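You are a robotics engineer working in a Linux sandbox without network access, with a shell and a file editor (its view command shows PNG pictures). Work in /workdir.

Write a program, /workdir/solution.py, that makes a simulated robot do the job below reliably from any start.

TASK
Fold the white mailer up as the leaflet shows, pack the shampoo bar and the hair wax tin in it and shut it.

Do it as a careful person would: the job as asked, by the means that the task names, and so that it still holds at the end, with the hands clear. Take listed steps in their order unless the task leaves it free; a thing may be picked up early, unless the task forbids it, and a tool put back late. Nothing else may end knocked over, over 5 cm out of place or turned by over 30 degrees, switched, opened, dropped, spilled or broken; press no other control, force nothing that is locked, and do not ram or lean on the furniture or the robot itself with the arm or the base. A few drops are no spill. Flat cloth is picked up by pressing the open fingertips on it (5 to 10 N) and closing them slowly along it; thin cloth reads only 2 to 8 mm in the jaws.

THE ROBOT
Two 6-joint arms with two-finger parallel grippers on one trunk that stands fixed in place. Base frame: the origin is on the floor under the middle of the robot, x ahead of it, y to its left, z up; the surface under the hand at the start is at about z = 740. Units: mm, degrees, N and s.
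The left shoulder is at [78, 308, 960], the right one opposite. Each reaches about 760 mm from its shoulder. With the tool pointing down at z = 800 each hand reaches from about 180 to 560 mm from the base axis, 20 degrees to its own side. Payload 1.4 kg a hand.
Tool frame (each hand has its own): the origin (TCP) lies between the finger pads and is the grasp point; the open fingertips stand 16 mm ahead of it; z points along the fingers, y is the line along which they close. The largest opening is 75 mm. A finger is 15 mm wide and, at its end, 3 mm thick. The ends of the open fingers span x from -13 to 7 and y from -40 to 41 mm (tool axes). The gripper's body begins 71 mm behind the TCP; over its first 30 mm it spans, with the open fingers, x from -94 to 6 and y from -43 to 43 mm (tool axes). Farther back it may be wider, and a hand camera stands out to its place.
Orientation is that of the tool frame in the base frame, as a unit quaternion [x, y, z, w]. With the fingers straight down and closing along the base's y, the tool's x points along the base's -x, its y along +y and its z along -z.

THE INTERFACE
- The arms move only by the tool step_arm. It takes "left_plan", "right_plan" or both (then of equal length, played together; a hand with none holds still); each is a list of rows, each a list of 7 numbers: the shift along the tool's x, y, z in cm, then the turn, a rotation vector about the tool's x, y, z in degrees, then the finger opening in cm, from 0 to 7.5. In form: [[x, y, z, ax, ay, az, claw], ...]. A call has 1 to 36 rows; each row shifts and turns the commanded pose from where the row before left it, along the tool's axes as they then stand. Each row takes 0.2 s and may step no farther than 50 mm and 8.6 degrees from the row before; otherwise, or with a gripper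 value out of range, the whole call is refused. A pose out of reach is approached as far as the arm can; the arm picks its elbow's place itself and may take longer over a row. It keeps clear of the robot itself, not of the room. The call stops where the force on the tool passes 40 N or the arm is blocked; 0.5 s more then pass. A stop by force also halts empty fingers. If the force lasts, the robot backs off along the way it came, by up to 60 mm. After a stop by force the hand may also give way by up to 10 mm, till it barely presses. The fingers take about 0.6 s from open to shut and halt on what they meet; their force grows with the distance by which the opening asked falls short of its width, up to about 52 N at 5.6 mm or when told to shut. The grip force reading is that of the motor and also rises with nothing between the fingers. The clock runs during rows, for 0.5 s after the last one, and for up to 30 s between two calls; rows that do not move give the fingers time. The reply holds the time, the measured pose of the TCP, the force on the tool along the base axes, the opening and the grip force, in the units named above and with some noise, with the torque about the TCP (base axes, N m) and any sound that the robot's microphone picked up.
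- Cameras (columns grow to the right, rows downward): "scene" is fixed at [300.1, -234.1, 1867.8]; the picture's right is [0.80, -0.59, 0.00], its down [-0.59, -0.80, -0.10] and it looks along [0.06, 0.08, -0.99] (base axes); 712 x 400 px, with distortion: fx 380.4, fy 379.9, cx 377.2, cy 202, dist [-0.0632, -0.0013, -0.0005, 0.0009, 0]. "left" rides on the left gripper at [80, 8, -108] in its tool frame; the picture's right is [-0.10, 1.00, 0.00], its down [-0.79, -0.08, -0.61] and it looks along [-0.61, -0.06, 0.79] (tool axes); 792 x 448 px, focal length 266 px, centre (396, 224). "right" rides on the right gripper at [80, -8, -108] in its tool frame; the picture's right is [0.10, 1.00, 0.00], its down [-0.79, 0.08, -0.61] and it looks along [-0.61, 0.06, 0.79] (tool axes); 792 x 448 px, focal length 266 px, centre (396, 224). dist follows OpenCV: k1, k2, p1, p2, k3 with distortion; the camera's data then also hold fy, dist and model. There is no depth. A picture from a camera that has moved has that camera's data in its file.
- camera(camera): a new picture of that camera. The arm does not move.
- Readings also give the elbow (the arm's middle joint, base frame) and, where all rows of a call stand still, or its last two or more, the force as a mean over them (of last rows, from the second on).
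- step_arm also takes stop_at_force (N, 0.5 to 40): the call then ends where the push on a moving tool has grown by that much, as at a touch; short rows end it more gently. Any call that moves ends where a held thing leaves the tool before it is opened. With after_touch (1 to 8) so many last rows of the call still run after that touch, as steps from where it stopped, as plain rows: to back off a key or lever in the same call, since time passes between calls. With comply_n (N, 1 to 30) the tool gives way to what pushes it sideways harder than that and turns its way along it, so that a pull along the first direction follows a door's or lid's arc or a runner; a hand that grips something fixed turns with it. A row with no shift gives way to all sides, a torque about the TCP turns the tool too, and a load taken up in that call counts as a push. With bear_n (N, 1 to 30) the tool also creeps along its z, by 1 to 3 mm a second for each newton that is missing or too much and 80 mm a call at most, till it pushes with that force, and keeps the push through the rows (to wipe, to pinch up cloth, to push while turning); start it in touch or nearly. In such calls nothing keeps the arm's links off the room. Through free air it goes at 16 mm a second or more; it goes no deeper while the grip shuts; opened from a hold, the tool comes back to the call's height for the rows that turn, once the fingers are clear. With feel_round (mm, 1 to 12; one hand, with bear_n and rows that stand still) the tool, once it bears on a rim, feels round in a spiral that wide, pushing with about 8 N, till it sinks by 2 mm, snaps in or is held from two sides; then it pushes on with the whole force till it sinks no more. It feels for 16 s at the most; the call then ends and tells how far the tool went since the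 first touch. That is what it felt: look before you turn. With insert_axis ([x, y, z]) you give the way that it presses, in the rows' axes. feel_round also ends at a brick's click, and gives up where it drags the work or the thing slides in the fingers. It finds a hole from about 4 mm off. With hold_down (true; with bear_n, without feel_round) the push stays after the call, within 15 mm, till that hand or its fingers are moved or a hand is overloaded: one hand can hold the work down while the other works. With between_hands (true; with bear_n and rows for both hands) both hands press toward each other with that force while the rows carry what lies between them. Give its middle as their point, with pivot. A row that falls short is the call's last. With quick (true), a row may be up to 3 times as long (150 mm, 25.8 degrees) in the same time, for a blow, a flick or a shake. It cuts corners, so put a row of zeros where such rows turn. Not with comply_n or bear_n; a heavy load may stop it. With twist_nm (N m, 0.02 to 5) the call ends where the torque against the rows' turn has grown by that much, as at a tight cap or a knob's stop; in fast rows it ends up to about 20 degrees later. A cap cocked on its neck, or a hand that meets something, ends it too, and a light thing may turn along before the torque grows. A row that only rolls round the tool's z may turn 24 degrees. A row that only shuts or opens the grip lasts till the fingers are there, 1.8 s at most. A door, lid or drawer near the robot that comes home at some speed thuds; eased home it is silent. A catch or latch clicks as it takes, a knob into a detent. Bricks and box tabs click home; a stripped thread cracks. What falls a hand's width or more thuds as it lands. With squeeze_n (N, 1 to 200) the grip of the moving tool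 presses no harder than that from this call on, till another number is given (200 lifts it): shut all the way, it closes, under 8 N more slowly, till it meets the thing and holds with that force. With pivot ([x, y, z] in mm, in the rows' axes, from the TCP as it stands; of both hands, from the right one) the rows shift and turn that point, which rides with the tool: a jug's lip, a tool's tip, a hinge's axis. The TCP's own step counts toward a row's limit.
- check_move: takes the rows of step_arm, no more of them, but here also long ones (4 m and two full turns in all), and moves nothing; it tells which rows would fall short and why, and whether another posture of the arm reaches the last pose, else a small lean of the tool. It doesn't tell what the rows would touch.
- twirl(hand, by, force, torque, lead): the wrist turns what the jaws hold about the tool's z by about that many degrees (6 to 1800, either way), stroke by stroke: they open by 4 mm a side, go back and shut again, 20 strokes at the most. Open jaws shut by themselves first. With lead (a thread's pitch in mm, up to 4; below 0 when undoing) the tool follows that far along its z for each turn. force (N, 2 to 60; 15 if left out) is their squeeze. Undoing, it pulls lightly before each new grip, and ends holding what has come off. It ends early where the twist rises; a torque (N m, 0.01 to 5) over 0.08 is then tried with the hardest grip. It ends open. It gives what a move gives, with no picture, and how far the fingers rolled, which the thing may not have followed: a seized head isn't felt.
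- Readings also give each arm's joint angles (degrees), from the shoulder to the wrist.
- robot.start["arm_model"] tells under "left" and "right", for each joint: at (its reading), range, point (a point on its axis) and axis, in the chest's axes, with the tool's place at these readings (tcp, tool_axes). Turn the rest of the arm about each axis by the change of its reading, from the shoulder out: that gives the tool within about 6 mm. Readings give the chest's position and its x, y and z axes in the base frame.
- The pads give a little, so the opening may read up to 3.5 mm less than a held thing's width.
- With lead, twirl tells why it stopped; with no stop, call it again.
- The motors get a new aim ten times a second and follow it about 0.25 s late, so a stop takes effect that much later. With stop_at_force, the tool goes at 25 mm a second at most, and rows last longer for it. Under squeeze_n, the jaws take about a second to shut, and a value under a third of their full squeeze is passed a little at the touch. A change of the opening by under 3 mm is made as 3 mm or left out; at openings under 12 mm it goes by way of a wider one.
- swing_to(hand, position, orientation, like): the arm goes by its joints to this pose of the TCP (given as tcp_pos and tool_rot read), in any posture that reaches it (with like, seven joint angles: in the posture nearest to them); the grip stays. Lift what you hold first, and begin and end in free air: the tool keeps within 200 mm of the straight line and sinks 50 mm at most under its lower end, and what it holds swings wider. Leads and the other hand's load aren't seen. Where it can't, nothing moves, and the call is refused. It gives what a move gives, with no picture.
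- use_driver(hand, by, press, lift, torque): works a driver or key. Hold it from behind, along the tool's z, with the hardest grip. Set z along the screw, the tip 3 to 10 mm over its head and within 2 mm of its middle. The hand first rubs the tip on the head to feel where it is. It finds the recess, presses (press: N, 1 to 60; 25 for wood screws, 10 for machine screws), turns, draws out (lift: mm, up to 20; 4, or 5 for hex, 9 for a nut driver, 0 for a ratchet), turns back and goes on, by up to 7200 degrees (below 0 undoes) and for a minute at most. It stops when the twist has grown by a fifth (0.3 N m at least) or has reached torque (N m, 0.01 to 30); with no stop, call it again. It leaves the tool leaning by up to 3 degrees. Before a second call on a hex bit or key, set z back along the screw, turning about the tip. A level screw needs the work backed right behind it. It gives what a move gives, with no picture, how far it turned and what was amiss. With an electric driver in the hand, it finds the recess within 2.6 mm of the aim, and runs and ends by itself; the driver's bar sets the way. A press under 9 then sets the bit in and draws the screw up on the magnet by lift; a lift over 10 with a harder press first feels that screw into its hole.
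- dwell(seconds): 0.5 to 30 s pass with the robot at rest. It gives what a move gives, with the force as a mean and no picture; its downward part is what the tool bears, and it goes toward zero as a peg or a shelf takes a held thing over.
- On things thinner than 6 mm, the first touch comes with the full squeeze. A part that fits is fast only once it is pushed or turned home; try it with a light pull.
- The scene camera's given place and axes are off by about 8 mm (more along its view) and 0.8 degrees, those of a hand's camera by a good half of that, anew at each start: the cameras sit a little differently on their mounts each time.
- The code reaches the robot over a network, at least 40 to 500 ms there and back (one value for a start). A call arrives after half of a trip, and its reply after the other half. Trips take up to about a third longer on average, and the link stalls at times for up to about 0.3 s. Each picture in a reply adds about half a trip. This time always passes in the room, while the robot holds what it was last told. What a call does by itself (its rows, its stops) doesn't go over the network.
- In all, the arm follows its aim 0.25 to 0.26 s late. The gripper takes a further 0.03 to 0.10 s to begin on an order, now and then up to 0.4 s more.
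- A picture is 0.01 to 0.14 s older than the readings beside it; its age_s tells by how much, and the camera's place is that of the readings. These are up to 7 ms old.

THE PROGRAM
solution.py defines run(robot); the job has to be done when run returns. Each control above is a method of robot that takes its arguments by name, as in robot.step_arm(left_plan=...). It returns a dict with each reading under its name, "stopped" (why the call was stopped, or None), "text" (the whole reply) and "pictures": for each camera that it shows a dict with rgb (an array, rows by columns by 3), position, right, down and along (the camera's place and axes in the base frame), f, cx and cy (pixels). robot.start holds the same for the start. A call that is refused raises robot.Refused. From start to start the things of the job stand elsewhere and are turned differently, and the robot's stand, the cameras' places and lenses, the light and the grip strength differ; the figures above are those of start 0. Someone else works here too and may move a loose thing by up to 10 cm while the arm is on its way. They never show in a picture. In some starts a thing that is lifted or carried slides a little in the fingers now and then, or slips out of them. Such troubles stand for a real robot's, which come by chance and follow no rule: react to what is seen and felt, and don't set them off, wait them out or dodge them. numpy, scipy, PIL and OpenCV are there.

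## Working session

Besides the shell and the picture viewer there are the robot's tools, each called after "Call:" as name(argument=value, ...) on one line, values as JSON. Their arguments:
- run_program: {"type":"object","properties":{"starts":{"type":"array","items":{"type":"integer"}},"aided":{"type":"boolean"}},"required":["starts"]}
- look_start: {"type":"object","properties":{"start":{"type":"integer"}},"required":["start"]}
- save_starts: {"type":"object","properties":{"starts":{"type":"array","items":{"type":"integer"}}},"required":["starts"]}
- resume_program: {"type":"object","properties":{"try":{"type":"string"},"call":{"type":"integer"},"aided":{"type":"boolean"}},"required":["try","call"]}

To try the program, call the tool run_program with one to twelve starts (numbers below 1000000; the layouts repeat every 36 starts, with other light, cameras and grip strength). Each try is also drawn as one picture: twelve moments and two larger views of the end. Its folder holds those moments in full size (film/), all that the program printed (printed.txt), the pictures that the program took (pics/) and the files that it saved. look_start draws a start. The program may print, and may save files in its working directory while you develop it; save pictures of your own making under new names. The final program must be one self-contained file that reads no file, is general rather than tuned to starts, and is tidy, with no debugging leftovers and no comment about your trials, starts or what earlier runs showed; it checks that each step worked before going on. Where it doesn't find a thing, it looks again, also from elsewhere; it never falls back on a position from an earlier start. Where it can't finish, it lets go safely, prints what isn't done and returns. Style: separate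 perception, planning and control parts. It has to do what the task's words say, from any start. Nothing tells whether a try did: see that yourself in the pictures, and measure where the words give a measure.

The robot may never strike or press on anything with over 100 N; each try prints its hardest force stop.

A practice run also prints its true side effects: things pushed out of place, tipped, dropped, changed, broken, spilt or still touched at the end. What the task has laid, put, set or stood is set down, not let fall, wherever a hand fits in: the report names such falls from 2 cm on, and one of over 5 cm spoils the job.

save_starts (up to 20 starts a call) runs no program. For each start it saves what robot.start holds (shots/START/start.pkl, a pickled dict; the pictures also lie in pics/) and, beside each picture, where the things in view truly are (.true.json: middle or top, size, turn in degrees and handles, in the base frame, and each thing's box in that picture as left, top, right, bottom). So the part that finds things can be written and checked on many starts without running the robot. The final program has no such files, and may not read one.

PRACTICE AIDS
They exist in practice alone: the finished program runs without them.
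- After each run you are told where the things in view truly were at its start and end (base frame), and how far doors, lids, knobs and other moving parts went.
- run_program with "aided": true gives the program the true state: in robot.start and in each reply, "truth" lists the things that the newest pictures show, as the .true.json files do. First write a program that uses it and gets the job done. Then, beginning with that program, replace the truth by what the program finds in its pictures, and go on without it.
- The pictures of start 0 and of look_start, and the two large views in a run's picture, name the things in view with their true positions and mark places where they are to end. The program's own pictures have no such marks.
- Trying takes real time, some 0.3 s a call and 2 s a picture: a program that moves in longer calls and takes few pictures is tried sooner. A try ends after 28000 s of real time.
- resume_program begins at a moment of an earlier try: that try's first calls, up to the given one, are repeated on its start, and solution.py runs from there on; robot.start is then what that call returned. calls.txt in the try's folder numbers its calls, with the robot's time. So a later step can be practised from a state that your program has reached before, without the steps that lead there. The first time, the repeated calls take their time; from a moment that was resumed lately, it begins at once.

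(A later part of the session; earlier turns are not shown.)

```bash
cd /workdir; cat dev/d_control.py dev/z_dev.py dev/y_dev.py
```

```text
# ---------------------------------------------------------------- control

class Arm:
    """One arm's command, and what has been learnt about how its soft, sticky joints follow it."""
    STIFFNESS = 1000 * np.array([80, 80, 80, 11, 11.5, 10])
    CENTRE = np.array([350.0, 0.0, 800.0])
    FRICTION, SAG = slice(6, 12), slice(12, 18)
    SAG_SIGMA = np.radians(0.15)

    def __init__(self, chain):
        self.chain = chain
        self.x = np.r_[np.zeros(6), np.radians([0.25] * 6), np.zeros(6)]
        self.P = np.diag(np.r_[np.zeros(6), np.radians([0.07] * 6), [self.SAG_SIGMA] * 6] ** 2)
        self.command = self.q = self.way = self.aim = None

    def start_over(self, reading, aim):
        """Takes the place where the hand stands as its command, which is then known only roughly."""
        self.command, self.q, self.way, self.aim = reading.pose, reading.q, np.zeros(6), aim
        spread = np.linalg.inv(self.lever(reading.pose)) @ self.chain.jacobian(reading.q) * np.radians(0.45)
        self.P[:6] = self.P[:, :6] = 0
        self.P[:6, :6] = spread @ spread.T

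    def lever(self, pose):
        """How a small shift and turn about CENTRE moves a pose."""
        A = np.eye(6)
        A[:3, 3:] = np.cross(np.eye(3), pose[:3, 3] - self.CENTRE).T
        return A

    def command_for(self, pose, q, way, load):
        """What to ask of the joints so that they come to a pose, moving the given way and under a load."""
        lead = way * self.x[self.FRICTION] - self.x[self.SAG] + self.chain.jacobian(q).T @ load / self.STIFFNESS
        return self.chain.forward(q + lead) @ inv(self.chain.forward(q)) @ pose

    def advance(self, aim, command, q, way):
        keep = np.exp(-np.degrees(np.abs(q - self.q).max()) / 40)
        self.x[self.SAG] *= keep
        self.P[self.SAG] *= keep
        self.P[:, self.SAG] *= keep
        self.P[self.SAG, self.SAG] += (1 - keep ** 2) * self.SAG_SIGMA ** 2 * np.eye(6)
        self.aim, self.command, self.q, self.way = aim, command, q, way

    def learn(self, reading):
        """Learns from where the free hand has come to rest."""
        J = self.chain.jacobian(reading.q)
        H = np.hstack([self.lever(reading.pose), -J * self.way, J])
        off = np.r_[reading.pose[:3, 3] - self.command[:3, 3], logr(reading.pose[:3, :3] @ self.command[:3, :3].T)]
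        residual = off - H @ self.x
        noise = np.radians(0.08 + 0.15 * (1 - np.abs(self.way)))
        S = H @ self.P @ H.T + (J * noise ** 2) @ J.T + np.diag([0.02] * 3 + [1e-6] * 3)
        if residual @ np.linalg.solve(S, residual) > 60:
            return
        gain = self.P @ H.T @ np.linalg.inv(S)
        self.x += gain @ residual
        self.P -= gain @ H @ self.P
        R = rotv(self.x[3:6])
        self.command = hom(R, self.x[:3] + self.CENTRE - R @ self.CENTRE) @ self.command
        self.x[:6] = 0


class Rig:
    """The arms and cameras, moved and read in true poses."""

    def __init__(self, robot):
        self.robot = robot
        self.chains = {h: Chain(robot.start, h) for h in HANDS}
        self.belief = Belief(self.chains)
        self.arms = {h: Arm(self.chains[h]) for h in HANDS}
        self.take(robot.start)
        for hand in HANDS:
            self.arms[hand].start_over(self.readings[hand], Aim(self.tool(hand), self.readings[hand].opening))

    def take(self, reply):
        self.readings = {h: Reading(reply, h) for h in HANDS}

    def tool(self, hand):
        """Where the hand is."""
        return self.belief.tool(hand, self.readings[hand].pose, self.readings[hand].q)

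    def aim(self, hand):
        return self.arms[hand].aim

    def look(self, camera):
        return View(camera, self.robot.camera(camera=camera)['pictures'][camera], self.readings)

    def wait(self, seconds):
        self.take(self.robot.dwell(seconds=seconds))

    def next_row(self, hand, last, aim):
        """The row that leads on to an aim, and the state after it: aim, command, joint angles, their way."""
        _, command, q, way = last
        pose, q_new, _ = self.belief.reading_for(hand, aim.pose, q)
        way = np.clip(way + np.degrees(q_new - q) / 0.1, -1, 1)
        D = inv(command) @ self.arms[hand].command_for(pose, q_new, way, aim.load)
        spin = logr(D[:3, :3])
        spin *= min(1, np.radians(8.5) / (np.linalg.norm(spin) + 1e-12))
        shift = D[:3, 3] * min(1, 49 / (np.linalg.norm(D[:3, 3]) + 1e-12))
        row = [float(v) for v in (*shift / 10, *np.degrees(spin), np.clip(aim.opening, 0, 75) / 10)]
        return row, (aim, command @ hom(rotv(spin), shift), q_new, way)

    def rows(self, paths, step, swing):
        """Cuts paths of equal length into short steps: for each hand a list of rows with the states after them."""
        rows = {h: [(None, (a.aim, a.command, a.q, a.way))] for h, a in self.arms.items() if h in paths}
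        for goals in zip(*paths.values()):
            legs = {h: (rows[h][-1][1][0], goal) for h, goal in zip(paths, goals)}
            n = 1
            for begin, goal in legs.values():
                far, turned = apart(begin.pose, goal.pose)
                n = max(n, far / step, turned / swing, np.abs(goal.load - begin.load)[:3].max() / 1.5)
            n = int(np.ceil(n))
            for h, (begin, goal) in legs.items():
                for i in range(n):
                    rows[h].append(self.next_row(h, rows[h][-1][1], begin.toward(goal, (i + 1) / n)))
        return {h: r[1:] for h, r in rows.items()}

    def play(self, paths, step=20.0, swing=6.0, rest=0, free=False, **options):
        """Takes the hands through lists of aims of equal length; tells whether they got through."""
        rows = self.rows(paths, step, swing)
        for r in rows.values():
            r += [([0.0] * 6 + r[-1][0][6:], r[-1][1])] * (rest + free)
        for i in range(0, len(next(iter(rows.values()))), 36):
            part = {h: r[i:i + 36] for h, r in rows.items()}
            reply = self.robot.step_arm(**{h + '_plan': [row for row, _ in r] for h, r in part.items()}, **options)
            self.take(reply)
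            for h, r in part.items():
                self.arms[h].advance(*r[-1][1])
            if reply['stopped'] or 'short' in reply['text']:
                for h in rows:
                    self.arms[h].start_over(self.readings[h], Aim(self.tool(h), self.aim(h).opening))
                return False
        if free:
            for h in rows:
                self.arms[h].learn(self.readings[h])
        return True

    def move(self, hand, *aims, **options):
        return self.play({hand: aims}, **options)

    def place(self, hand, *aims, within=1.0, **options):
        """Moves a free hand, and corrects it till its fingertips are that near (mm) to the last aim."""
        through = self.move(hand, *aims, free=True, **options)
        for _ in range(3):
            if not through or np.linalg.norm(apply(self.tool(hand), TIP) - apply(aims[-1].pose, TIP)) < within:
                break
            self.arms[hand].q = self.readings[hand].q
            through = self.move(hand, aims[-1], free=True)
        return through

    def compliance(self, hand, direction, tip=TIP):
        """How far (mm) a point of the hand gives for each newton along a direction."""
        wrench = self.aim(hand).pushing(direction, tip).load
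        torques = self.chains[hand].jacobian(self.arms[hand].q).T @ wrench
        return torques @ (torques / Arm.STIFFNESS)


class Bench:
    """Handling of the mailer, in its own frame."""

    def __init__(self, rig):
        self.rig, self.belief = rig, rig.belief

    def frame(self):
        x, y, _, _, _, yaw = self.belief.x[Belief.BOX]
        return level_pose(x, y, np.degrees(yaw))

    def axis(self, direction):
        """The level axis of the mailer that is nearest to a direction of the base frame."""
        local = self.frame()[:3, :3].T @ direction
        return max((X, -X, Y, -Y), key=lambda a: a @ local)

    def aim(self, hand):
        return self.rig.aim(hand).within(inv(self.frame()))

    def tip(self, hand, tip=TIP):
        return apply(inv(self.frame()) @ self.rig.tool(hand), tip)

    def move(self, hand, *aims, **options):
        return self.rig.move(hand, *[a.within(self.frame()) for a in aims], **options)

    def place(self, hand, *aims, **options):
        return self.rig.place(hand, *[a.within(self.frame()) for a in aims], **options)

    def park(self, *hands):
        self.rig.play({h: [Aim(hom(frame(-UP, -X), [330, SIDE[h] * 340, 920]), self.rig.aim(h).opening)]
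                       for h in hands}, step=40, swing=8, free=True)

    def hold(self, hand, R, point, *via, force=20.0):
        """Presses the shut fingers on the floor panel."""
        touch = tip_at(R, [*point, CARD])
        self.place(hand, *via, touch.shifted(12 * UP))
        self.move(hand, touch.pushing(-3 * UP), touch.pushing(-force * UP), step=4)

    def let_go(self, hand, *via):
        eased = self.aim(hand).backed(0)
        self.move(hand, eased, eased.shifted(12 * UP), step=6)
        self.move(hand, *via, free=True)

    def bend(self, hand, stroke, first, peak, moment, first_moment=0.0):
        """Pushes a panel round till the fingertip tells that it is at the peak; returns that angle and the moment."""
        self.move(hand, *stroke.aims(first, peak, first_moment, moment), step=8)
        for _ in range(6):
            angle = stroke.angle_at(self.tip(hand))
            if angle > peak - 1.5 or moment > 15 * stroke.radius:
                break
            push = self.frame()[:3, :3] @ panel_axes(stroke.panel, stroke.state(peak))[1]
            force = 0.8 * np.radians(peak - angle) * stroke.radius / self.rig.compliance(hand, push)
            moment += np.clip(force, 0.5, 2.5) * stroke.radius
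            self.move(hand, stroke.aim(peak, moment))
        return stroke.angle_at(self.tip(hand)), moment

    def drag(self, goal, on_table):
        """Slides the flat blank toward a goal with two fingertips; tells whether any grip would do it."""
        now = self.frame()
        done, hand, grip = plan_drag(self.rig.chains, now, goal, on_table)
        if done <= 0:
            return False
        self.place(hand, grip.shifted(70 * UP), grip.shifted(12 * UP), step=30, within=3)
        pressed = grip.pushing(-7 * UP)
        self.move(hand, grip.pushing(-2 * UP), pressed, step=4)
        held = inv(self.rig.tool(hand)) @ now
        path = [pressed.within(blank_between(now, goal, u)) for u in np.linspace(0, done, 13)[1:]]
        self.rig.move(hand, *path, step=10, swing=4)
        T = self.rig.tool(hand) @ held
        self.belief.place_box(T[0, 3], T[1, 3], np.degrees(np.arctan2(T[1, 0], T[0, 0])), 8, 4)
        self.let_go(hand, grip.shifted(90 * UP))
        self.park(hand)
        return True

def _see_angle(self, panel, expected):
    rig = self.rig
    rig.belief.expect(8, **{panel: expected})
    for cam in ('left', 'right', 'scene')[:CAMS[0]]:
        v = rig.look(cam); stash(rig, v)
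    sync(rig); true_place(rig); a = truth_of(rig.robot)[1].get(panel, expected)
    log('  see', rig.robot.n, panel, '%.1f' % a, tr(rig))
    return a
CAMS = [3]
Job.see_angle = _see_angle
Job.checkpoint = lambda self: keep(self.rig)
def true_place(rig, s=1.0):
    m = truth_of(rig.robot)[0]
    if m: rig.belief.place_box(m[0], m[1], m[3], s, s / 2)
def _glance(self, *cams, loose=(1, 0.5), **k):
    for c in cams:
        v = self.rig.look(c); stash(self.rig, v)
        true_place(self.rig); sync(self.rig)
        cv2.imwrite('o_%03d.jpg' % self.rig.robot.n, draw(self.belief, v))
    log('  glance', self.rig.robot.n, tr(self.rig))
Job.glance = _glance

# ================================================================ DEV HARNESS
import pickle, os, time, glob
LOGF = open('log.txt', 'w') if '/runs/' in os.getcwd() else None
def log(*a):
    print(*a, file=LOGF, flush=True)
def say(*a):
    log(*a); print(*a)
np.set_printoptions(suppress=True, precision=1, linewidth=200)
DATA = []
class Spy:
    def __init__(s, robot, n=0):
        s._r = robot; s.n = n; s.start = robot.start; s.Refused = robot.Refused; s.truth = robot.start.get('truth', []); s.t = 0; s.last = robot.start
        s.txt = open('texts.txt', 'w')
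    def __getattr__(s, name):
        f = getattr(s._r, name)
        def g(**kw):
            r = f(**kw); s.n += 1
            print(s.n, name, {k: (len(v) if k.endswith('plan') else v) for k, v in kw.items()}, '\n', r['text'], file=s.txt, flush=True)
            if r.get('truth'): s.truth = r['truth']
            if 't' in r: s.t = r['t']; s.last = r
            s.reply = r
            return r
        return g
SHORT = {'front wall':'front','back wall':'back','lid':'lid','tuck flap':'tuck'}
for w, c in (('right','R'),('left','L')):
    SHORT.update({w+' outer wall':'outer'+c, w+' wall top':'top'+c, w+' inner wall':'inner'+c, w+' back ear':'backear'+c, w+' front ear':'frontear'+c, w+' lid wing':'wing'+c})
def truth_of(spy):
    ang = {}; box = None
    for t in spy.truth:
        n = t['name'].replace('white mailer', '').strip()
        if n == '': box = (*t['centre'], t['yaw'], t['tilt'])
        elif n in SHORT: ang[SHORT[n]] = t['now']
    return box, ang
def tr(rig):
    box, ang = truth_of(rig.robot)
    return 'T%s ' % (list(box) if box else '') + ' '.join('%s=%.0f' % kv for kv in ang.items() if abs(kv[1]) > 0.6)
def be(rig):
    B = rig.belief; b = B.x[B.BOX]
    return 'B[%.1f %.1f %.1f yaw %.1f tilt %.1f] ' % (*b[:3], wrap(np.degrees(b[5])), np.degrees(np.hypot(b[3], b[4]))) + ' '.join('%s=%.0f' % kv for kv in B.angles().items() if abs(kv[1]) > 0.6)
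def keep(rig, obj=None):
    spy = rig.robot; rig.robot = None
    pickle.dump((rig, obj), open('ck_%d.pkl' % spy.n, 'wb')); rig.robot = spy
    log('checkpoint', spy.n)
def restore(robot, run, call):
    rig, obj = pickle.load(open(glob.glob('/workdir/runs/%s*/ck_%d.pkl' % (run, call))[0], 'rb'))
    rig.robot = Spy(robot, call)
    return rig, obj
def stash(rig, view):
    """Keeps what is needed to fit this picture again offline."""
    v = dict(view.__dict__); v.pop('blue'); v['rgb'] = np.clip(v['rgb'], 0, 255).astype('uint8')
    pickle.dump((v, rig.belief, truth_of(rig.robot)), open('v_%03d.pkl' % rig.robot.n, 'wb'))
def snap(rig, cam, fit=False, **kw):
    v = rig.look(cam); stash(rig, v); sh = None
    if fit:
        sh = rig.belief.see_mailer(v, **kw); log('  fit', rig.robot.n, cam, 'share %.2f' % sh['all'], be(rig))
    cv2.imwrite('o_%03d.jpg' % rig.robot.n, draw(rig.belief, v))
    return v
def Mf(rig):
    """mailer frame with z=0 on the table"""
    b = rig.belief.x[rig.belief.BOX]
    return hom(rotv([0, 0, b[5]]), [b[0], b[1], TABLE])
def at_tip(R, p, tip):
    return hom(R, np.asarray(p, float) - R @ np.asarray(tip, float))
def show(rig, h, tip=TIP, tag=''):
    M = inv(Mf(rig)); r = rig.readings[h]
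    DATA.append(dict(h=h, tag=tag, qa=rig.arms[h].q.copy(), way=rig.arms[h].way.copy(), cmd=rig.arms[h].command.copy(), q=r.q, pose=r.pose, F=r.force, T=rig.robot.last[h + '_wrist_torque'], tip=tip))
    pickle.dump((DATA, rig.chains), open('d.pkl', 'wb'))
    log('%d t=%.0f %s %s tip' % (rig.robot.n, rig.robot.t, tag, h[0]), apply(M @ rig.tool(h), tip), 'aim', apply(M @ rig.aim(h).pose, tip), 'F', M[:3, :3] @ r.force, 'w%.1f' % r.opening, tr(rig))
def calibrate(rig):
    m = truth_of(rig.robot)[0]
    B = rig.belief; B.place_box(m[0], m[1], m[3], 1, 0.5)
    C = apply(Mf(rig), [0, 30, 0])
    rig.play({h: [Aim(hom(frame([0, 0, -1], [-1, 0, 0]), [300, s * 330, 950]), 75)] for h, s in zip(HANDS, (1, -1))}, step=40, swing=7, free=True)
    for h, s in zip(HANDS, (1, -1)):
        for i, (dx, dy, z, zx, zy, a) in enumerate([(-60, 60, 900, 0, 0, 0), (-30, 60, 850, 0.2, -0.5, 50), (-60, 130, 800, 0.2, -0.6, 90), (-90, 0, 810, 0.6, 0, -10), (-60, 30, 810, 0.1, -0.1, 40)]):
            R = frame([zx, zy * s, -1], [-np.cos(np.radians(a)), s * np.sin(np.radians(a)), 0])
            rig.move(h, Aim(hom(R, [C[0] + dx, C[1] + s * dy, z]), 75), step=40, swing=7, free=True)
            v = rig.look(h); stash(rig, v)
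            ft = B.see_fingertips(v) if i < 3 else None
            sh = B.see_mailer(v, reaches=(30, 25, 20, 15, 10, 6, 4, 3, 3) if i < 3 else (15, 10, 6, 4, 3, 3))
            log('cal', h, i, ft, 'share %.2f' % sh['all'], be(rig))
            cv2.imwrite('o_%03d.jpg' % rig.robot.n, draw(B, v))
        rig.move(h, Aim(hom(frame([0, 0, -1], [-1, 0, 0]), [300, s * 330, 900]), 75), step=40, swing=7, free=True)
    snap(rig, 'scene', True, reaches=(12, 10, 6, 4, 3, 2))
    for h in HANDS: log(h, np.degrees(B.x[B.PART[h]][:6]), B.x[B.PART[h]][16:19], B.x[B.PART[h]][22:])

from scipy.spatial import ConvexHull, cKDTree
def hull_points(H, step=2.5):
    c = ConvexHull(H); P = []
    for t in H[c.simplices]:
        n = int(max(np.linalg.norm(t - np.roll(t, 1, 0), axis=1)) / step) + 1
        i, j = np.mgrid[:n + 1, :n + 1]; k = i + j <= n
        P.append(t[0] + np.outer(i[k] / n, t[1] - t[0]) + np.outer(j[k] / n, t[2] - t[0]))
    P = np.vstack(P); return P[np.unique(np.round(P / (step * 0.7)), axis=0, return_index=True)[1]], c.equations
_HC = {}
def hand_model(h, w):
    k = (h, round(w))
    if k not in _HC:
        parts = [hull_points(H) for H in hand_hulls(h, w)]
        P = np.vstack([p for p, _ in parts]); _HC[k] = (P, np.concatenate([[i] * len(p) for i, (p, _) in enumerate(parts)]), cKDTree(P), [e for _, e in parts])
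    return _HC[k]
PARTS = ['f%d' % i for i in range(5)] * 2 + ['body', 'wrist', 'stalk', 'cam']
def hand_dist(h, T, w, X):
    P, part, tree, EQ = hand_model(h, w)
    Y = apply(inv(T), X); d, j = tree.query(Y)
    near = np.nonzero(d < 25)[0]
    if len(near):
        ins = np.min([(Y[near] @ E[:, :3].T + E[:, 3]).max(1) for E in EQ], 0)
        d[near] = np.where(ins < 0, ins, d[near])
    i = d.argmin()
    return d[i], PARTS[part[j[i]]], i
def hands_gap(TL, wl, TR, wr):
    P, part = hand_model('right', wr)[:2]
    d, a, i = hand_dist('left', TL, wl, apply(TR, P[::5]))
    return '%.0f %s-%s' % (d, a, PARTS[part[::5][i]])
_G = {n: (lambda g: g[inside(PANELS[n][3], g)])(np.mgrid[-214:215:2.5, -113:267:2.5].reshape(2, -1).T) for n in NAMES}
_G = {n: np.vstack([np.c_[g, np.zeros(len(g))], EDGE_AT[EDGE_PANEL == i]]) for i, (n, g) in enumerate(_G.items())}
def box_gaps(h, T, w, angles, limit=12):
    """T in the mailer frame with z=0 on the table"""
    out = []; PP = panel_poses(angles)
    for n in NAMES:
        d, a, i = hand_dist(h, T, w, apply(PP[n], _G[n]) + [0, 0, 1.5])
        if d - 1.5 < limit: out.append('%s:%s %.0f' % (n, a, d - 1.5))
    P, part = hand_model(h, w)[:2]; z = apply(T, P)[:, 2]; k = part >= 10
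    if z[k].min() < 25: out.append('table:%s %.0f' % (PARTS[part[k][z[k].argmin()]], z[k].min()))
    return ' | '.join(out)
def margins(rig, h, aims):
    q = rig.arms[h].q; last = rig.aim(h); worst = (999, 0, 0)
    for k, a in enumerate(aims):
        for u in (0.25, 0.5, 0.75, 1):
            b = last.toward(a, u)
            pose, q, short = rig.belief.reading_for(h, b.pose, q)
            c = rig.chains[h]; qc = q + c.jacobian(q).T @ b.load / Arm.STIFFNESS
            m = np.degrees(np.minimum(qc - c.limits[:, 0], c.limits[:, 1] - qc))
            worst = min(worst, (m.min() - short, int(m.argmin()) + 1, k))
        last = a
    return worst
_play = Rig.play
def checked_play(rig, paths, *a, **k):
    for h, aims in paths.items():
        w = margins(rig, h, aims)
        if w[0] < 5: log('  !! margin %s %.0f joint %d aim %d' % (h, *w))
    ok = _play(rig, paths, *a, **k)
    if not ok: log('  !! STOP', rig.robot.n, rig.robot.last['stopped'], [l for l in rig.robot.last['text'].split('\n') if 'short' in l])
    return ok
Rig.play = checked_play
def gaps(rig, angles=None, tag='', limit=8):
    M = inv(Mf(rig)); A = dict(rig.belief.angles()); A.update(truth_of(rig.robot)[1]); A.update(angles or {})
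    T = {h: M @ rig.tool(h) for h in HANDS}; w = {h: rig.readings[h].opening for h in HANDS}
    log('   gaps', tag, 'hands', hands_gap(T['left'], w['left'], T['right'], w['right']), *['%s[%s]' % (h[0], box_gaps(h, T[h], w[h], A, limit)) for h in HANDS])
def sync(rig, sigma=1.0):
    rig.belief.expect(sigma, **truth_of(rig.robot)[1])
```

```bash
cd /workdir; cat dev/b_percept.py; cat dev/dry.py tmp/d2.py; cat dev/e5.py dev/e6.py dev/e8.py dev/head.py dev/tail.py dev/dbg.py dev/mo.py
```

```text
# ---------------------------------------------------------------- perception

class View:
    """One picture, with its lens and the arms' readings at that time."""

    def __init__(self, name, picture, readings):
        self.name, self.readings = name, readings
        self.nominal = hom(frame(picture['along'], picture['right']), picture['position'])
        self.f = np.array([picture['f'], picture.get('fy', picture['f'])], float)
        self.c = np.array([picture['cx'], picture['cy']], float) - 0.5
        self.dist = picture.get('dist')
        self.rgb = cv2.GaussianBlur(np.asarray(picture['rgb'], np.float32), (0, 0), 0.7)
        self.blue = np.ascontiguousarray(self.rgb[..., 2])

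    def pixels(self, Y):
        """Pixels of points that are given in the camera's frame."""
        xy = Y[..., :2] / np.maximum(Y[..., 2:], 1.0)
        if self.dist is not None:
            k1, k2, p1, p2, k3 = self.dist
            x, y = xy[..., 0], xy[..., 1]
            r2 = np.minimum(x * x + y * y, 2.5)
            s = 1 + r2 * (k1 + r2 * (k2 + r2 * k3))
            xy = np.stack([x * s + 2 * p1 * x * y + p2 * (r2 + 2 * x * x),
                           y * s + p1 * (r2 + 2 * y * y) + 2 * p2 * x * y], -1)
        return xy * self.f + self.c

    def within(self, uv, margin=3):
        h, w = self.blue.shape
        u, v = uv[..., 0], uv[..., 1]
        return (u > margin) & (u < w - 1 - margin) & (v > margin) & (v < h - 1 - margin)

    @staticmethod
    def sample(image, uv):
        grid = np.clip(uv, -1e4, 1e4).astype(np.float32).reshape(-1, uv.shape[-2], 2)
        values = cv2.remap(image, grid[..., 0], grid[..., 1], cv2.INTER_LINEAR, borderMode=cv2.BORDER_REPLICATE)
        return values.reshape(uv.shape[:-1] + image.shape[2:])


def find_fingertip(view, uv, up):
    """Pixel of the end of a dark finger that points along 'up' and is expected at uv, or None."""
    side = np.array([-up[1], up[0]])
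    a, b = np.arange(-40, 28, 0.25), np.arange(-30, 30.1, 0.25)
    grey = view.sample(view.rgb.max(2), uv + a[:, None, None] * up + b[None, :, None] * side)
    dark = np.percentile(grey[a < -26], 8)
    if np.percentile(grey[a > 14], 10) < 1.6 * dark + 10:
        return None
    labels = cv2.connectedComponents((grey < (dark + np.percentile(grey[a > 0], 35)) / 2).astype(np.uint8))[1]
    root = labels[np.searchsorted(a, -30)]
    if not root.any():
        return None
    finger = labels == np.bincount(root[root > 0]).argmax()
    width = finger.sum(1) * 0.25
    end = np.nonzero(width > 1.5)[0].max()
    if a[end] > 24 or end < 40 or width[end - 16] > 14:
        return None
    last = finger[end - 10:end - 2]
    return uv + a[end] * up + (last * b).sum() / last.sum() * side


def edge_samples(step=5.0):
    """Points along the panels' borders: place, outward direction, panel, and the panel across a crease or -1."""
    rows = []
    for name, (parent, _, _, outline) in PANELS.items():
        corners = np.array(outline, float)
        joined = [m for m in NAMES if m == parent or PANELS[m][0] == name]
        for a, b in zip(corners, np.roll(corners, -1, 0)):
            d = unit(b - a)
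            out = np.array([d[1], -d[0]])
            n = max(1, round(np.linalg.norm(b - a) / step))
            for u in (np.arange(n) + 0.5) / n:
                p = a + u * (b - a)
                across = [NAMES.index(m) for m in joined if inside(PANELS[m][3], p + 0.5 * out)]
                rows.append([*p, 0, *out, 0, NAMES.index(name), across[0] if across else -1])
    rows = np.array(rows)
    return rows[:, :3], rows[:, 3:6], rows[:, 6].astype(int), rows[:, 7].astype(int)


EDGE_AT, EDGE_OUT, EDGE_PANEL, EDGE_ACROSS = edge_samples()
MOVES_WITH = np.array([[m in carried_by(f) for f in FOLDS] for m in NAMES])


def first_panel(poses, eye, points, skip):
    """For rays from the eye through the points: where each first meets a panel (1 at the point), else inf."""
    nearest = np.full(len(points), np.inf)
    for i, name in enumerate(NAMES):
        back = inv(poses[i])
        e, d = apply(back, eye), (points - eye) @ back[:3, :3].T
        t = (np.copysign(CARD / 2, e[2]) - e[2]) / np.where(np.abs(d[:, 2]) < 1e-9, 1e-9, d[:, 2])
        hit = (t > 0) & (skip != i) & inside(PANELS[name][3], e[:2] + t[:, None] * d[:, :2])
        nearest = np.where(hit, np.minimum(nearest, t), nearest)
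    return nearest


class Outline:
    """The mailer's edges as a camera should see them."""

    def __init__(self, view, camera, box, angles, hidden):
        local = panel_poses(angles)
        self.poses = poses = np.array([box @ local[n] for n in NAMES])
        eye = camera[:3, 3]
        R, t = poses[EDGE_PANEL, :3, :3], poses[EDGE_PANEL, :3, 3]
        height = ((eye - poses[:, :3, 3]) * poses[:, :3, 2]).sum(1)
        face = np.sign(height)
        normal = R[:, :, 2] * face[EDGE_PANEL, None]
        X = np.einsum('nij,nj->ni', R, EDGE_AT) + t + normal * CARD / 2
        out = np.einsum('nij,nj->ni', R, EDGE_OUT)
        ray = X - eye
        distance = np.linalg.norm(ray, axis=1)
        ray /= distance[:, None]
        to_camera = inv(camera)
        Y = apply(to_camera, X)
        uv = view.pixels(Y)
        tangent = view.pixels(apply(to_camera, X + 0.5 * np.cross(normal, out))) - uv
        n = tangent[:, ::-1] * [1, -1] / (np.linalg.norm(tangent, axis=1, keepdims=True) + 1e-9)
        spread = ((view.pixels(apply(to_camera, X + 0.5 * out)) - uv) * n).sum(1) * 2
        n *= np.sign(spread)[:, None]
        cut = EDGE_ACROSS < 0
        keep = (Y[:, 2] > 25) & view.within(uv) & (np.abs(spread) > 0.12) & ((normal * ray).sum(1) < -0.15)
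        keep &= cut | (face[EDGE_ACROSS] != face[EDGE_PANEL])
        keep &= view.sample(hidden, uv) > distance
        k = np.nonzero(keep)[0]
        own = EDGE_PANEL[k]
        lean = (3.0 / np.abs(spread[k]))[:, None] * out[k]
        free = first_panel(poses, eye, X[k] - np.minimum(1, 3 / np.linalg.norm(lean, axis=1))[:, None] * lean, own)
        beyond = first_panel(poses, eye, X[k] + 1.5 * lean, own)
        seen = free > 1 - 2.0 / distance[k]
        core = cut[k] & (-(out[k] * ray[k]).sum(1) * CARD * view.f[0] / distance[k] > 1.2)
        clear = np.isinf(beyond)
        level = np.abs(beyond - 1) * distance[k] < 2.0
        use = seen & (clear | ((beyond > 1) & ~level))
        k = k[use]
        self.index, self.panel = k, EDGE_PANEL[k]
        self.X, self.Y, self.uv, self.n = X[k], Y[k], uv[k], n[k]
        self.falls = (clear | core)[use]

    def evidence(self, view, reach):
        """Offsets across the edges (px) and how much each looks like the border of white card."""
        s = np.arange(-reach - 3, reach + 3.1, 0.5)
        line = view.sample(view.blue, self.uv[:, None] + s[None, :, None] * self.n[:, None])
        drop = (line[:, 4:-8] - line[:, 8:-4]) / (line[:, 4:-8] + 10)
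        white = np.percentile(view.blue, 97)
        card = np.clip((np.minimum(line[:, 1:-11], line[:, 3:-9]) / white - 0.3) / 0.2, 0, 1)
        return s[6:-6], card * np.where(self.falls[:, None], drop, np.abs(drop))

    def match(self, view, reach):
        """For each edge point: the offset of the edge in the picture (px), and whether there is one."""
        s, strength = self.evidence(view, reach)
        peak = np.zeros(strength.shape, bool)
        peak[:, 1:-1] = (strength[:, 1:-1] >= strength[:, :-2]) & (strength[:, 1:-1] > strength[:, 2:])
        peak &= strength > np.where(self.falls, 0.06, 0.035)[:, None]
        score = peak * np.minimum(strength, 0.2) * np.exp(-0.5 * (s / (0.7 * reach)) ** 2)
        i, k = np.arange(len(score)), np.clip(score.argmax(1), 1, len(s) - 2)
        a, b, c = strength[i, k - 1], strength[i, k], strength[i, k + 1]
        return s[k] + 0.5 * np.clip(0.5 * (a - c) / np.minimum(a - 2 * b + c, -1e-6), -1, 1), score[i, k] > 0


class Belief:
    """Joint estimate of the arms' and cameras' errors, the mailer's pose and its crease angles."""
    ARM = np.r_[np.radians([0.5, 0.5, 0.7, 2.5, 2.0, 3.0] + [0.4] * 6 + [0.7] * 4), 8, 8, 3,
                np.radians([0.45] * 3), 3, 3, 6]
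    SCENE = np.r_[np.radians([0.8] * 3), 8, 8, 16]
    JITTER = np.r_[np.radians([0.15] * 3), 0.6, 0.6, 0.6]
    PART = {'left': slice(0, 25), 'right': slice(25, 50), 'scene': slice(50, 56)}
    BOX, ANGLES = slice(56, 62), slice(62, 62 + len(FOLDS))
    TIP_CORNER = np.array([6.0, 0.8, 15.0])

    def __init__(self, chains):
        self.chains = chains
        box = np.r_[500, 500, 0.5, 0.001, 0.001, 3]
        self.P = np.diag(np.r_[self.ARM, self.ARM, self.SCENE, box, [0.1] * len(FOLDS)] ** 2)
        self.x = np.zeros(len(self.P))
        self.x[self.BOX][2] = TABLE + CARD / 2

    def tool(self, hand, pose, q, x=None):
        """Where a hand truly is when it reads this pose and these joint angles."""
        e, chain = (self.x if x is None else x)[self.PART[hand]], self.chains[hand]
        T, points, axes = chain.links(q)
        dq = e[:6] + e[6:12] * (q - np.radians([0, 45, 90, 45, 90, 0]))
        dq[1:5] += e[12:16] * np.cross(axes, T[:3, 3] - points)[1:5, 2] / 300
        return hom(t=e[16:19]) @ chain.forward(q + dq) @ inv(T) @ pose

    def reading_for(self, hand, goal, q):
        """The pose that a hand has to read to be truly at the goal, its joint angles, and the shortfall."""
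        pose = goal
        for _ in range(3):
            q, short = self.chains[hand].solve(pose, q)
            pose = inv(self.tool(hand, np.eye(4), q)) @ goal
        q, short = self.chains[hand].solve(pose, q)
        return pose, q, short

    def mount(self, name, x):
        e = x[self.PART[name]][-6:]
        return hom(rotv(e[:3]), e[3:])

    def camera(self, view, x=None):
        x = self.x if x is None else x
        if view.name == 'scene':
            return view.nominal @ self.mount('scene', x)
        reading = view.readings[view.name]
        return self.tool(view.name, reading.pose, reading.q, x) @ camera_mount(view.name) @ self.mount(view.name, x)

    def box(self, x=None):
        b = (self.x if x is None else x)[self.BOX]
        return hom(rotv([b[3], b[4], 0]) @ rotv([0, 0, b[5]]), b[:3])

    def angles(self, x=None):
        return dict(zip(FOLDS, (self.x if x is None else x)[self.ANGLES]))

    def reset(self, i, value, sigma):
        self.P[i, :] = self.P[:, i] = 0
        self.x[i], self.P[i, i] = value, sigma ** 2

    def place_box(self, x, y, yaw, sigma, sigma_yaw):
        i = self.BOX.start
        self.reset(i, x, sigma)
        self.reset(i + 1, y, sigma)
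        self.reset(i + 5, np.radians(yaw), np.radians(sigma_yaw))

    def loosen_box(self, sigma, sigma_yaw):
        i = self.BOX.start + np.array([0, 1, 5])
        self.P[i, i] += np.array([sigma, sigma, np.radians(sigma_yaw)]) ** 2

    def expect(self, sigma, **angles):
        for name, value in angles.items():
            self.reset(self.ANGLES.start + FOLDS.index(name), value, sigma)

    def correct(self, J, residual, sigma):
        gain = self.P @ J.T @ np.linalg.inv(J @ self.P @ J.T + sigma ** 2 * np.eye(len(J)))
        self.x = self.x + gain @ residual
        self.P = self.P - gain @ J @ self.P
        self.P = (self.P + self.P.T) / 2

    def derivative(self, function, part):
        """Numeric derivative of a function of the state, for one part of the state."""
        at = function(self.x)
        J = np.zeros((len(at), len(self.x)))
        for i in range(part.start, part.stop):
            x = self.x.copy()
            x[i] += 1e-4
            J[:, i] = (function(x) - at) / 1e-4
        return at, J

    def see_fingertips(self, view):
        """Ties a hand's camera to its open fingertips; tells whether both were found."""
        hand = view.name
        tips = np.array([(self.TIP_CORNER + [0, view.readings[hand].opening / 2, 0]) * [1, s, 1] for s in (-1, 1)])

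        def project(x, points=tips):
            return view.pixels(apply(inv(camera_mount(hand) @ self.mount(hand, x)), points)).ravel()

        ends, roots = project(self.x).reshape(2, 2), project(self.x, tips - [0, 0, 16]).reshape(2, 2)
        found = [find_fingertip(view, e, unit(e - r)) for e, r in zip(ends, roots)]
        if found[0] is None or found[1] is None:
            return False
        at, J = self.derivative(project, self.PART[hand])
        residual = np.concatenate(found) - at
        if residual @ np.linalg.solve(J @ self.P @ J.T + np.eye(4), residual) > 25:
            return False
        self.correct(J, residual, 0.5)
        return True

    def robot_depth(self, view, camera):
        """For each pixel the distance of the nearest piece of a hand or forearm, with some room round it."""
        depth = np.full(view.blue.shape, 1e6, np.float32)
        pieces = []
        for hand, reading in view.readings.items():
            T = inv(camera) @ self.tool(hand, reading.pose, reading.q)
            hulls = hand_hulls(hand, reading.opening)
            pieces += [apply(T, h) for h in (hulls[:-2] if hand == view.name else hulls)]
            if hand != view.name:
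                joints = apply(inv(camera), self.chains[hand].links(reading.q)[1])
                ball = 45 * np.array([[1, 0, 0], [0, 1, 0], [0.7, 0.7, 0], [0.7, -0.7, 0]])
                ball = np.vstack([ball, -ball])
                pieces += [np.vstack([a + ball, b + ball]) for a, b in zip(joints[1:], joints[2:])]
        for Y in sorted(pieces, key=lambda p: -np.linalg.norm(p, axis=1).min()):
            if (Y[:, 2] > 15).sum() > 2:
                hull = cv2.convexHull(np.clip(view.pixels(Y[Y[:, 2] > 15]), -5e3, 5e3).astype(np.int32))
                cv2.fillConvexPoly(depth, hull, float(np.linalg.norm(Y, axis=1).min()))
        return cv2.erode(depth, np.ones((9, 9), np.uint8))

    def edge_jacobians(self, view, camera, edges, x):
        """How the edge points move across their edges with the camera's pose and with the mailer's state."""
        Y = edges.Y
        g = np.stack([((view.pixels(Y + 0.1 * d) - edges.uv) * edges.n).sum(1) * 10 for d in np.eye(3)], 1)
        by_camera = -np.hstack([np.cross(Y, g), g])
        g = g @ camera[:3, :3].T
        by_state = np.zeros((len(Y), len(x)))
        by_state[:, self.BOX] = np.hstack([g, np.cross(edges.X - x[self.BOX][:3], g)])
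        for j, name in enumerate(FOLDS):
            _, point, out, _ = PANELS[name]
            T = edges.poses[j + 1]
            swing = np.cross(T[:3, :3] @ [out[1], -out[0], 0], edges.X - apply(T, [*point, 0]))
            by_state[:, self.ANGLES.start + j] = np.radians((swing * g).sum(1)) * MOVES_WITH[edges.panel, j]
        return by_camera, by_state

    def see_mailer(self, view, reaches=(10, 6, 4, 3, 3), least=0.55):
        """Fits the mailer's edges in a picture; returns the share of them that were found, by panel and in all."""
        n = len(self.x)
        base = self.camera(view)

        def shift(x):
            D = inv(base) @ self.camera(view, x)
            return np.r_[logr(D[:3, :3]), D[:3, 3]]

        link = self.derivative(shift, self.PART[view.name])[1]
        prior = np.zeros((n + 6, n + 6))
        prior[:n, :n] = np.linalg.inv(self.P)
        prior[n:, n:] = np.diag(self.JITTER ** -2.0)
        start = np.r_[self.x, np.zeros(6)]
        z = start.copy()
        for reach in reaches:
            camera = self.camera(view, z[:n]) @ hom(rotv(z[n:n + 3]), z[n + 3:])
            edges = Outline(view, camera, self.box(z[:n]), self.angles(z[:n]), self.robot_depth(view, camera))
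            if len(edges.index) < 12:
                return {'all': 0.0}
            offset, found = edges.match(view, reach)
            by_camera, by_state = self.edge_jacobians(view, camera, edges, z[:n])
            J = np.hstack([by_state + by_camera @ link, by_camera])
            step = np.zeros(n + 6)
            for i in range(6):
                scale = max(0.7, reach / (2.0 + i))
                w = found / (1 + ((offset - J @ step) / scale) ** 2) ** (1 if i < 2 else 2) / max(1, reach / 4) ** 2
                information = prior + (J * w[:, None]).T @ J
                step = np.linalg.solve(information, (J * w[:, None]).T @ offset - prior @ (z - start))
            z += step
        good = found & (np.abs(offset - J @ step) < 1.5)
        shares = {NAMES[i]: good[edges.panel == i].mean() for i in set(edges.panel) if (edges.panel == i).sum() > 3}
        shares['all'] = good.mean() if good.sum() > 20 else 0.0
        if shares['all'] >= least:
            self.x, self.P = z[:n], np.linalg.inv(information)[:n, :n]
            self.P = (self.P + self.P.T) / 2
        return shares

"""Kinematic dry run: prints the smallest joint margin and gaps for every play."""
import sys, pickle; sys.path.insert(0, '/workdir')
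import solution as S
from solution import *
def seg(P, a, b):
    d = b - a; u = np.clip((P - a) @ d / (d @ d), 0, 1)
    return np.linalg.norm(P - a - u[:, None] * d, axis=1)
def rod_points(rods): return [(a + np.linspace(0, 1, 12)[:, None] * (b - a), r) for a, b, r in rods]
_G2 = {n: np.vstack([g[::5], EDGE_AT[EDGE_PANEL == NAMES.index(n)]]) for n, g in S._G.items()}
def all_gaps(rig, T, q, w, M, angles, hands):
    out = {}
    PP = panel_poses(angles); pts = {n: apply(M, apply(PP[n], _G2[n]) + [0, 0, 1.5]) for n in NAMES}
    rods = {h: rig.chains[h].rods(q[h]) for h in HANDS}
    cloud = {h: apply(T[h], hand_model(h, w[h])[0][::6]) for h in HANDS}
    for h in hands:
        c = h[0] + ':'
        for n, P in pts.items():
            if np.linalg.norm(P - apply(T[h], [-20, 0, -80]), axis=1).min() < 150:
                d, a, i = hand_dist(h, T[h], w[h], P); out[c + a + '-' + n] = d - 1.5
            out[c + 'rod-' + n] = min((seg(P, a, b) - r).min() for a, b, r in rods[h]) - 1.5
        part = hand_model(h, w[h])[1][::6]
        out[c + 'body-table'] = cloud[h][part >= 10, 2].min() - TABLE
        box = lambda P: np.linalg.norm(np.maximum(0, np.c_[P[:, 0] - 175, 795 - P[:, 2], P[:, 2] - 925]), axis=1).min()
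        out[c + 'beam'] = min([box(cloud[h])] + [box(P) - r for P, r in rod_points(rods[h])]) - 5
    if np.linalg.norm(T['left'][:3, 3] - T['right'][:3, 3]) < 420:
        d, a, i = hand_dist('left', T['left'], w['left'], cloud['right']); out['HANDS ' + a + '-' + PARTS[hand_model('right', w['right'])[1][::6][i]]] = d - 10
        out['RODS'] = min([(seg(cloud[o], a, b) - r).min() for h, o in (HANDS, HANDS[::-1]) for a, b, r in rods[h]] + [(seg(P, a, b) - r - r2).min() for a, b, r in rods['left'] for P, r2 in rod_points(rods['right'])]) - 10
    return out
_aim = Stroke.aim
def aim2(self, angle, moment=0.0):
    a = _aim(self, angle, moment); a.state = self.state(angle); return a
Stroke.aim = aim2
_within = Aim.within
def within2(self, T):
    a = _within(self, T)
    if hasattr(self, 'state'): a.state = self.state
    return a
Aim.within = within2
HOLD = ['r']
class Fake:
    n = 0; t = 0
    def __init__(s, start): s.start = start; s.truth = []
    def dwell(s, **k): pass
class DryRig(Rig):
    limit = 6; quiet = False
    def tool(self, h):
        return self.arms[h].aim.pose if self.arms[h].aim else Rig.tool(self, h)
    def wait(self, s): pass
    def place(self, hand, *aims, within=1.0, **o): return self.move(hand, *aims, **o)
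    def play(self, paths, step=20, swing=6, **o):
        import inspect
        names = [f.function for f in inspect.stack()[1:7] if f.function not in ('move', 'place', 'play')]
        line = [f.lineno for f in inspect.stack()[1:7] if f.function not in ('move', 'place', 'play')][0]
        M = Mf(self); worst = {}; mar = (999,)
        for k, goals in enumerate(zip(*paths.values())):
            begin = {h: self.arms[h].aim for h in paths}
            n = max(1, int(max(max(apart(begin[h].pose, g.pose)[0] / 20, apart(begin[h].pose, g.pose)[1] / 10) for h, g in zip(paths, goals))))
            for i in range(n):
                st = self.belief.angles()
                for h, g in zip(paths, goals):
                    a = begin[h].toward(g, (i + 1) / n); c = self.chains[h]
                    q, short = c.solve(a.pose, self.arms[h].q); self.arms[h].q = q; self.arms[h].aim = a
                    qc = q + c.jacobian(q).T @ a.load / Arm.STIFFNESS
                    m = np.degrees(np.minimum(qc - c.limits[:, 0], c.limits[:, 1] - qc)); mar = min(mar, (m.min() - short, h[0], int(m.argmin()) + 1, k))
                    if hasattr(g, 'state'):
                        s0 = getattr(begin[h], 'state', g.state)
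                        st.update({p: s0.get(p, v) + (v - s0.get(p, v)) * (i + 1) / n for p, v in g.state.items()})
                        if i == n - 1: a.state = g.state
                if not self.quiet:
                    G = all_gaps(self, {h: self.arms[h].aim.pose for h in HANDS}, {h: self.arms[h].q for h in HANDS}, {h: self.arms[h].aim.opening for h in HANDS}, M, st, HANDS if any(hasattr(g, 'state') for g in goals) else paths)
                    for key, d in G.items():
                        if d < self.limit and d < worst.get(key, (99,))[0]: worst[key] = (d, k)
        self.worst_margin = min(getattr(self, 'worst_margin', (999,)), (*mar, names[0] + ':%d' % line))
        if not self.quiet:
            txt = ' '.join('%s %.0f@%d' % (key, *v) for key, v in sorted(worst.items(), key=lambda kv: kv[1]) if not ('f0' in key and v[0] > -3.5) and not (key[2:4] in ('f1','f2','f4') and key[0] == HOLD[0] and key.endswith(('earR', 'front'))))
            if txt or mar[0] < 15: print('%-22s' % ('/'.join(names[:2][::-1]) + ':%d' % line), 'margin %.0f %s j%d@%d |' % mar, txt)
        return True
def make(x, y, yaw, start=26, **angles):
    rig = DryRig(Fake(pickle.load(open('/workdir/shots/%d/start.pkl' % start, 'rb'))))
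    rig.belief.place_box(x, y, yaw, 1, 1); rig.belief.expect(1, **angles)
    job = Job(rig); rig.quiet = True; job.park(*HANDS); rig.quiet = False
    return job
S.show = lambda *a, **k: None
S.log = lambda *a, **k: None
def see(self, panel, expected):
    self.belief.expect(1, **{panel: expected}); return expected
Job.see_angle = see; Job.checkpoint = lambda self: None
Job.glance = lambda self, *a, **k: None
exec(open('/workdir/dev/dry.py').read())
job = make(410,0,-90,back=83,lid=6,front=85,backearL=-8,backearR=-8,frontearL=-8,frontearR=-8)
job.rig.robot.last={'text':''}
job.fold_sides()
def run(robot):
    rig, _ = restore(robot, '034', 83)
    job = Job(rig); sync(rig)
    job.glance('right', 'left'); log(tr(rig))
    job.raise_front(); log(tr(rig))
    job.park(*HANDS); job.see_angle('front', 85)
    keep(rig)
def run(robot):
    rig = Rig(Spy(robot)); rng = np.random.default_rng(0); D = []
    home = lambda s: hom(frame([0, 0, -1], [-1, 0, 0]), [330, s * 250, 900])
    rig.play({h: [(home(s), 75)] for h, s in zip(HANDS, (1, -1))}, step=40, swing=8)
    def rec(tag):
        r = rig.robot.reply
        D.append({h: dict(tag=tag, qc=rig.posture[h].copy(), cmd=rig.command[h].copy(), q=rig.readings[h].q, pose=rig.readings[h].pose, F=r[h + '_force'], T=r[h + '_wrist_torque']) for h in HANDS})
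    rec('start')
    for k in range(8):
        base = {h: hom(rotv(rng.normal(size=3) * 0.2) @ home(s)[:3, :3] @ turn([0, 1, 0], -15), home(s)[:3, 3] + rng.uniform(-50, 50, 3)) for h, s in zip(HANDS, (1, -1))}
        rig.play({h: [(base[h], None)] for h in HANDS}, step=20); rec('big')
        rig.play({h: [(base[h], None)] for h in HANDS}, rest=3); rec('rest')
        for j in range(7):
            sc = [1, 2, 4, 8, 8, 3, 15][j]
            rig.play({h: [(rig.aim(h) @ hom(rotv(rng.normal(size=3) * sc / 300), rng.normal(size=3) * sc), None)] for h in HANDS}, step=4); rec('small')
    pickle.dump((D, rig.chains), open('d.pkl', 'wb'))
def run(robot):
    rig, _ = restore(robot, '039', 174)
    job = Job(rig); sync(rig); true_place(rig); hand='right'; out=X
    for lo, lf, P, n in ((14, 12, 4, 3), (7, 12, 4, 3), (7, 0, 4, 3), (7, 0, 6, 3), (7, 0, 4, 1), (2, 0, 4, 3), (20, 0, 4, 3), (7, 6, 6, 3), (7, 12, 6, 3), (7, 0, 3, 3)):
        R = turn(Y, lo) @ hand_axes(Y, lf, -Y)
        tip = finger_tip(R, 70, out)
        at = tip_at(R, [209.8, -30, 0], 70, tip)
        job.place(hand, at.shifted(20 * out + 20 * UP), at.shifted(7 * out + 10 * UP))
        job.move(hand, at.shifted(6 * out + UP), at.shifted(6 * out).pushing(-3 * UP, tip), at.pushing(-2 * out - 3 * UP, tip), at.pushing(-P * out - 2 * UP, tip), step=3)
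        path = []
        for u in np.linspace(0, 1, n + 1)[1:]:
            state = dict(outerR=6 * u, topR=3 * u, innerR=3 * u)
            place = on_panel('innerR', [209.8, -30, -1.5], state)
            path.append(tip_at(turn(Y, -0.7 * 12 * u) @ R, place, 70, tip).pushing(-P * out + 0.7 * u * UP, tip))
        job.move(hand, *path, step=30); show(rig, hand, tip, str((lo, lf, P, n)))
        job.move(hand, at.shifted(6 * UP), at.shifted(20 * out + 15 * UP), step=10)
__name__ = 'prog'
import sys as _s, types as _t
_m = _t.ModuleType('prog'); _m.__dict__.update(globals()); _s.modules['prog'] = _m
def draw(B,view,s=1,hands=True,pts=False,flip=True):
    img=cv2.resize(np.clip(view.rgb[:,:,::-1],0,255).astype('uint8'),None,fx=s,fy=s,interpolation=cv2.INTER_CUBIC)
    Tc=B.camera(view)
    def line(a,b,col):
        if a[2]>20 and b[2]>20:
            u=np.clip((view.pixels(np.array([a,b]))+0.5)*s-0.5,-9000,9000)
            cv2.line(img,tuple((u[0]*16).astype(int).tolist()),tuple((u[1]*16).astype(int).tolist()),col,1,cv2.LINE_AA,4)
    if pts:
        e=Outline(view,Tc,B.box(),B.angles(),B.robot_depth(view,Tc))
        if len(e.uv):
          off,fd=e.match(view,3)
          for u,f,o,g in zip(e.uv,e.falls,off,fd):
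            cv2.circle(img,tuple((((u+0.5)*s-0.5)*16).astype(int).tolist()),20,((0,200,0) if f else (255,120,0)) if g and abs(o)<1.5 else (0,0,255),-1,cv2.LINE_AA,4)
    else:
      PP=panel_poses(B.angles())
      for n in NAMES:
        T=inv(Tc)@B.box()@PP[n]; P=np.array([[x,y,0] for x,y in PANELS[n][3]],float)
        P[:,2]=1.5*np.sign(inv(T)[2,3]); Y=apply(T,P)
        for a,b in zip(Y,np.roll(Y,-1,0)): line(a,b,(0,0,255))
    if hands:
      for h,r in view.readings.items():
        T=inv(Tc)@B.tool(h,r.pose,r.q)
        for H in hand_hulls(h,r.opening)[:None if h!=view.name else 11]:
            Y=apply(T,H)
            if (Y[:,2]>15).all():
                hull=cv2.convexHull((((view.pixels(Y)+0.5)*s-0.5)*16).astype(np.int32)); cv2.polylines(img,[hull],True,(0,255,255),1,cv2.LINE_AA,4)
    return img[::-1,::-1].copy() if flip and view.name!='scene' else img
def tile(ims,f='tmp/a.png',cols=2,w=1584):
    ims=[cv2.resize(i,(ims[0].shape[1],ims[0].shape[0])) for i in ims]
    while len(ims)%cols: ims.append(np.zeros_like(ims[0]))
    im=np.vstack([np.hstack(ims[i:i+cols]) for i in range(0,len(ims),cols)])
    s=min(1,w/im.shape[1]); cv2.imwrite(f,cv2.resize(im,None,fx=s,fy=s,interpolation=cv2.INTER_AREA))
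import sys,glob,cv2,numpy as np,os
run=sorted(glob.glob('/workdir/runs/%s*'%(sys.argv[1] if '_' in sys.argv[1] else '%03d_'%int(sys.argv[1]))))[0]
sel=sys.argv[2:]; cols=2; raw=False
if sel and sel[0]=='raw': raw=True; sel=sel[1:]
if sel and sel[0].startswith('c'): cols=int(sel[0][1:]); sel=sel[1:]
fs=sorted(glob.glob(run+'/o_*.jpg')); num=lambda f:int(os.path.basename(f)[2:-4].split('_')[0])
if sel and ':' in sel[0]:
    a,b=sel[0].split(':'); fs=[f for f in fs if int(a or 0)<=num(f)<=int(b or 9999)]
elif sel: fs=[f for s in sel for f in fs if num(f)==int(s)]
ims=[]
for f in fs:
    i=cv2.imread(f)
    if raw:
        import pickle; sys.path.insert(0,'/workdir')
        g=glob.glob(run+'/pics/%03d_*.png'%num(f))
        if g:
            i=cv2.imread(g[0]); i=i if 'scene' in g[0] else i[::-1,::-1].copy()
    i=cv2.resize(i,(792,448)); cv2.putText(i,str(num(f)),(5,25),0,0.8,(0,0,255),2); ims.append(i)
while len(ims)%cols: ims.append(np.zeros_like(ims[0]))
im=np.vstack([np.hstack(ims[i:i+cols]) for i in range(0,len(ims),cols)])
s=min(1,1584/im.shape[1]); im=cv2.resize(im,None,fx=s,fy=s,interpolation=cv2.INTER_AREA)
cv2.imwrite('/workdir/tmp/a.png',im); print([num(f) for f in fs])
```

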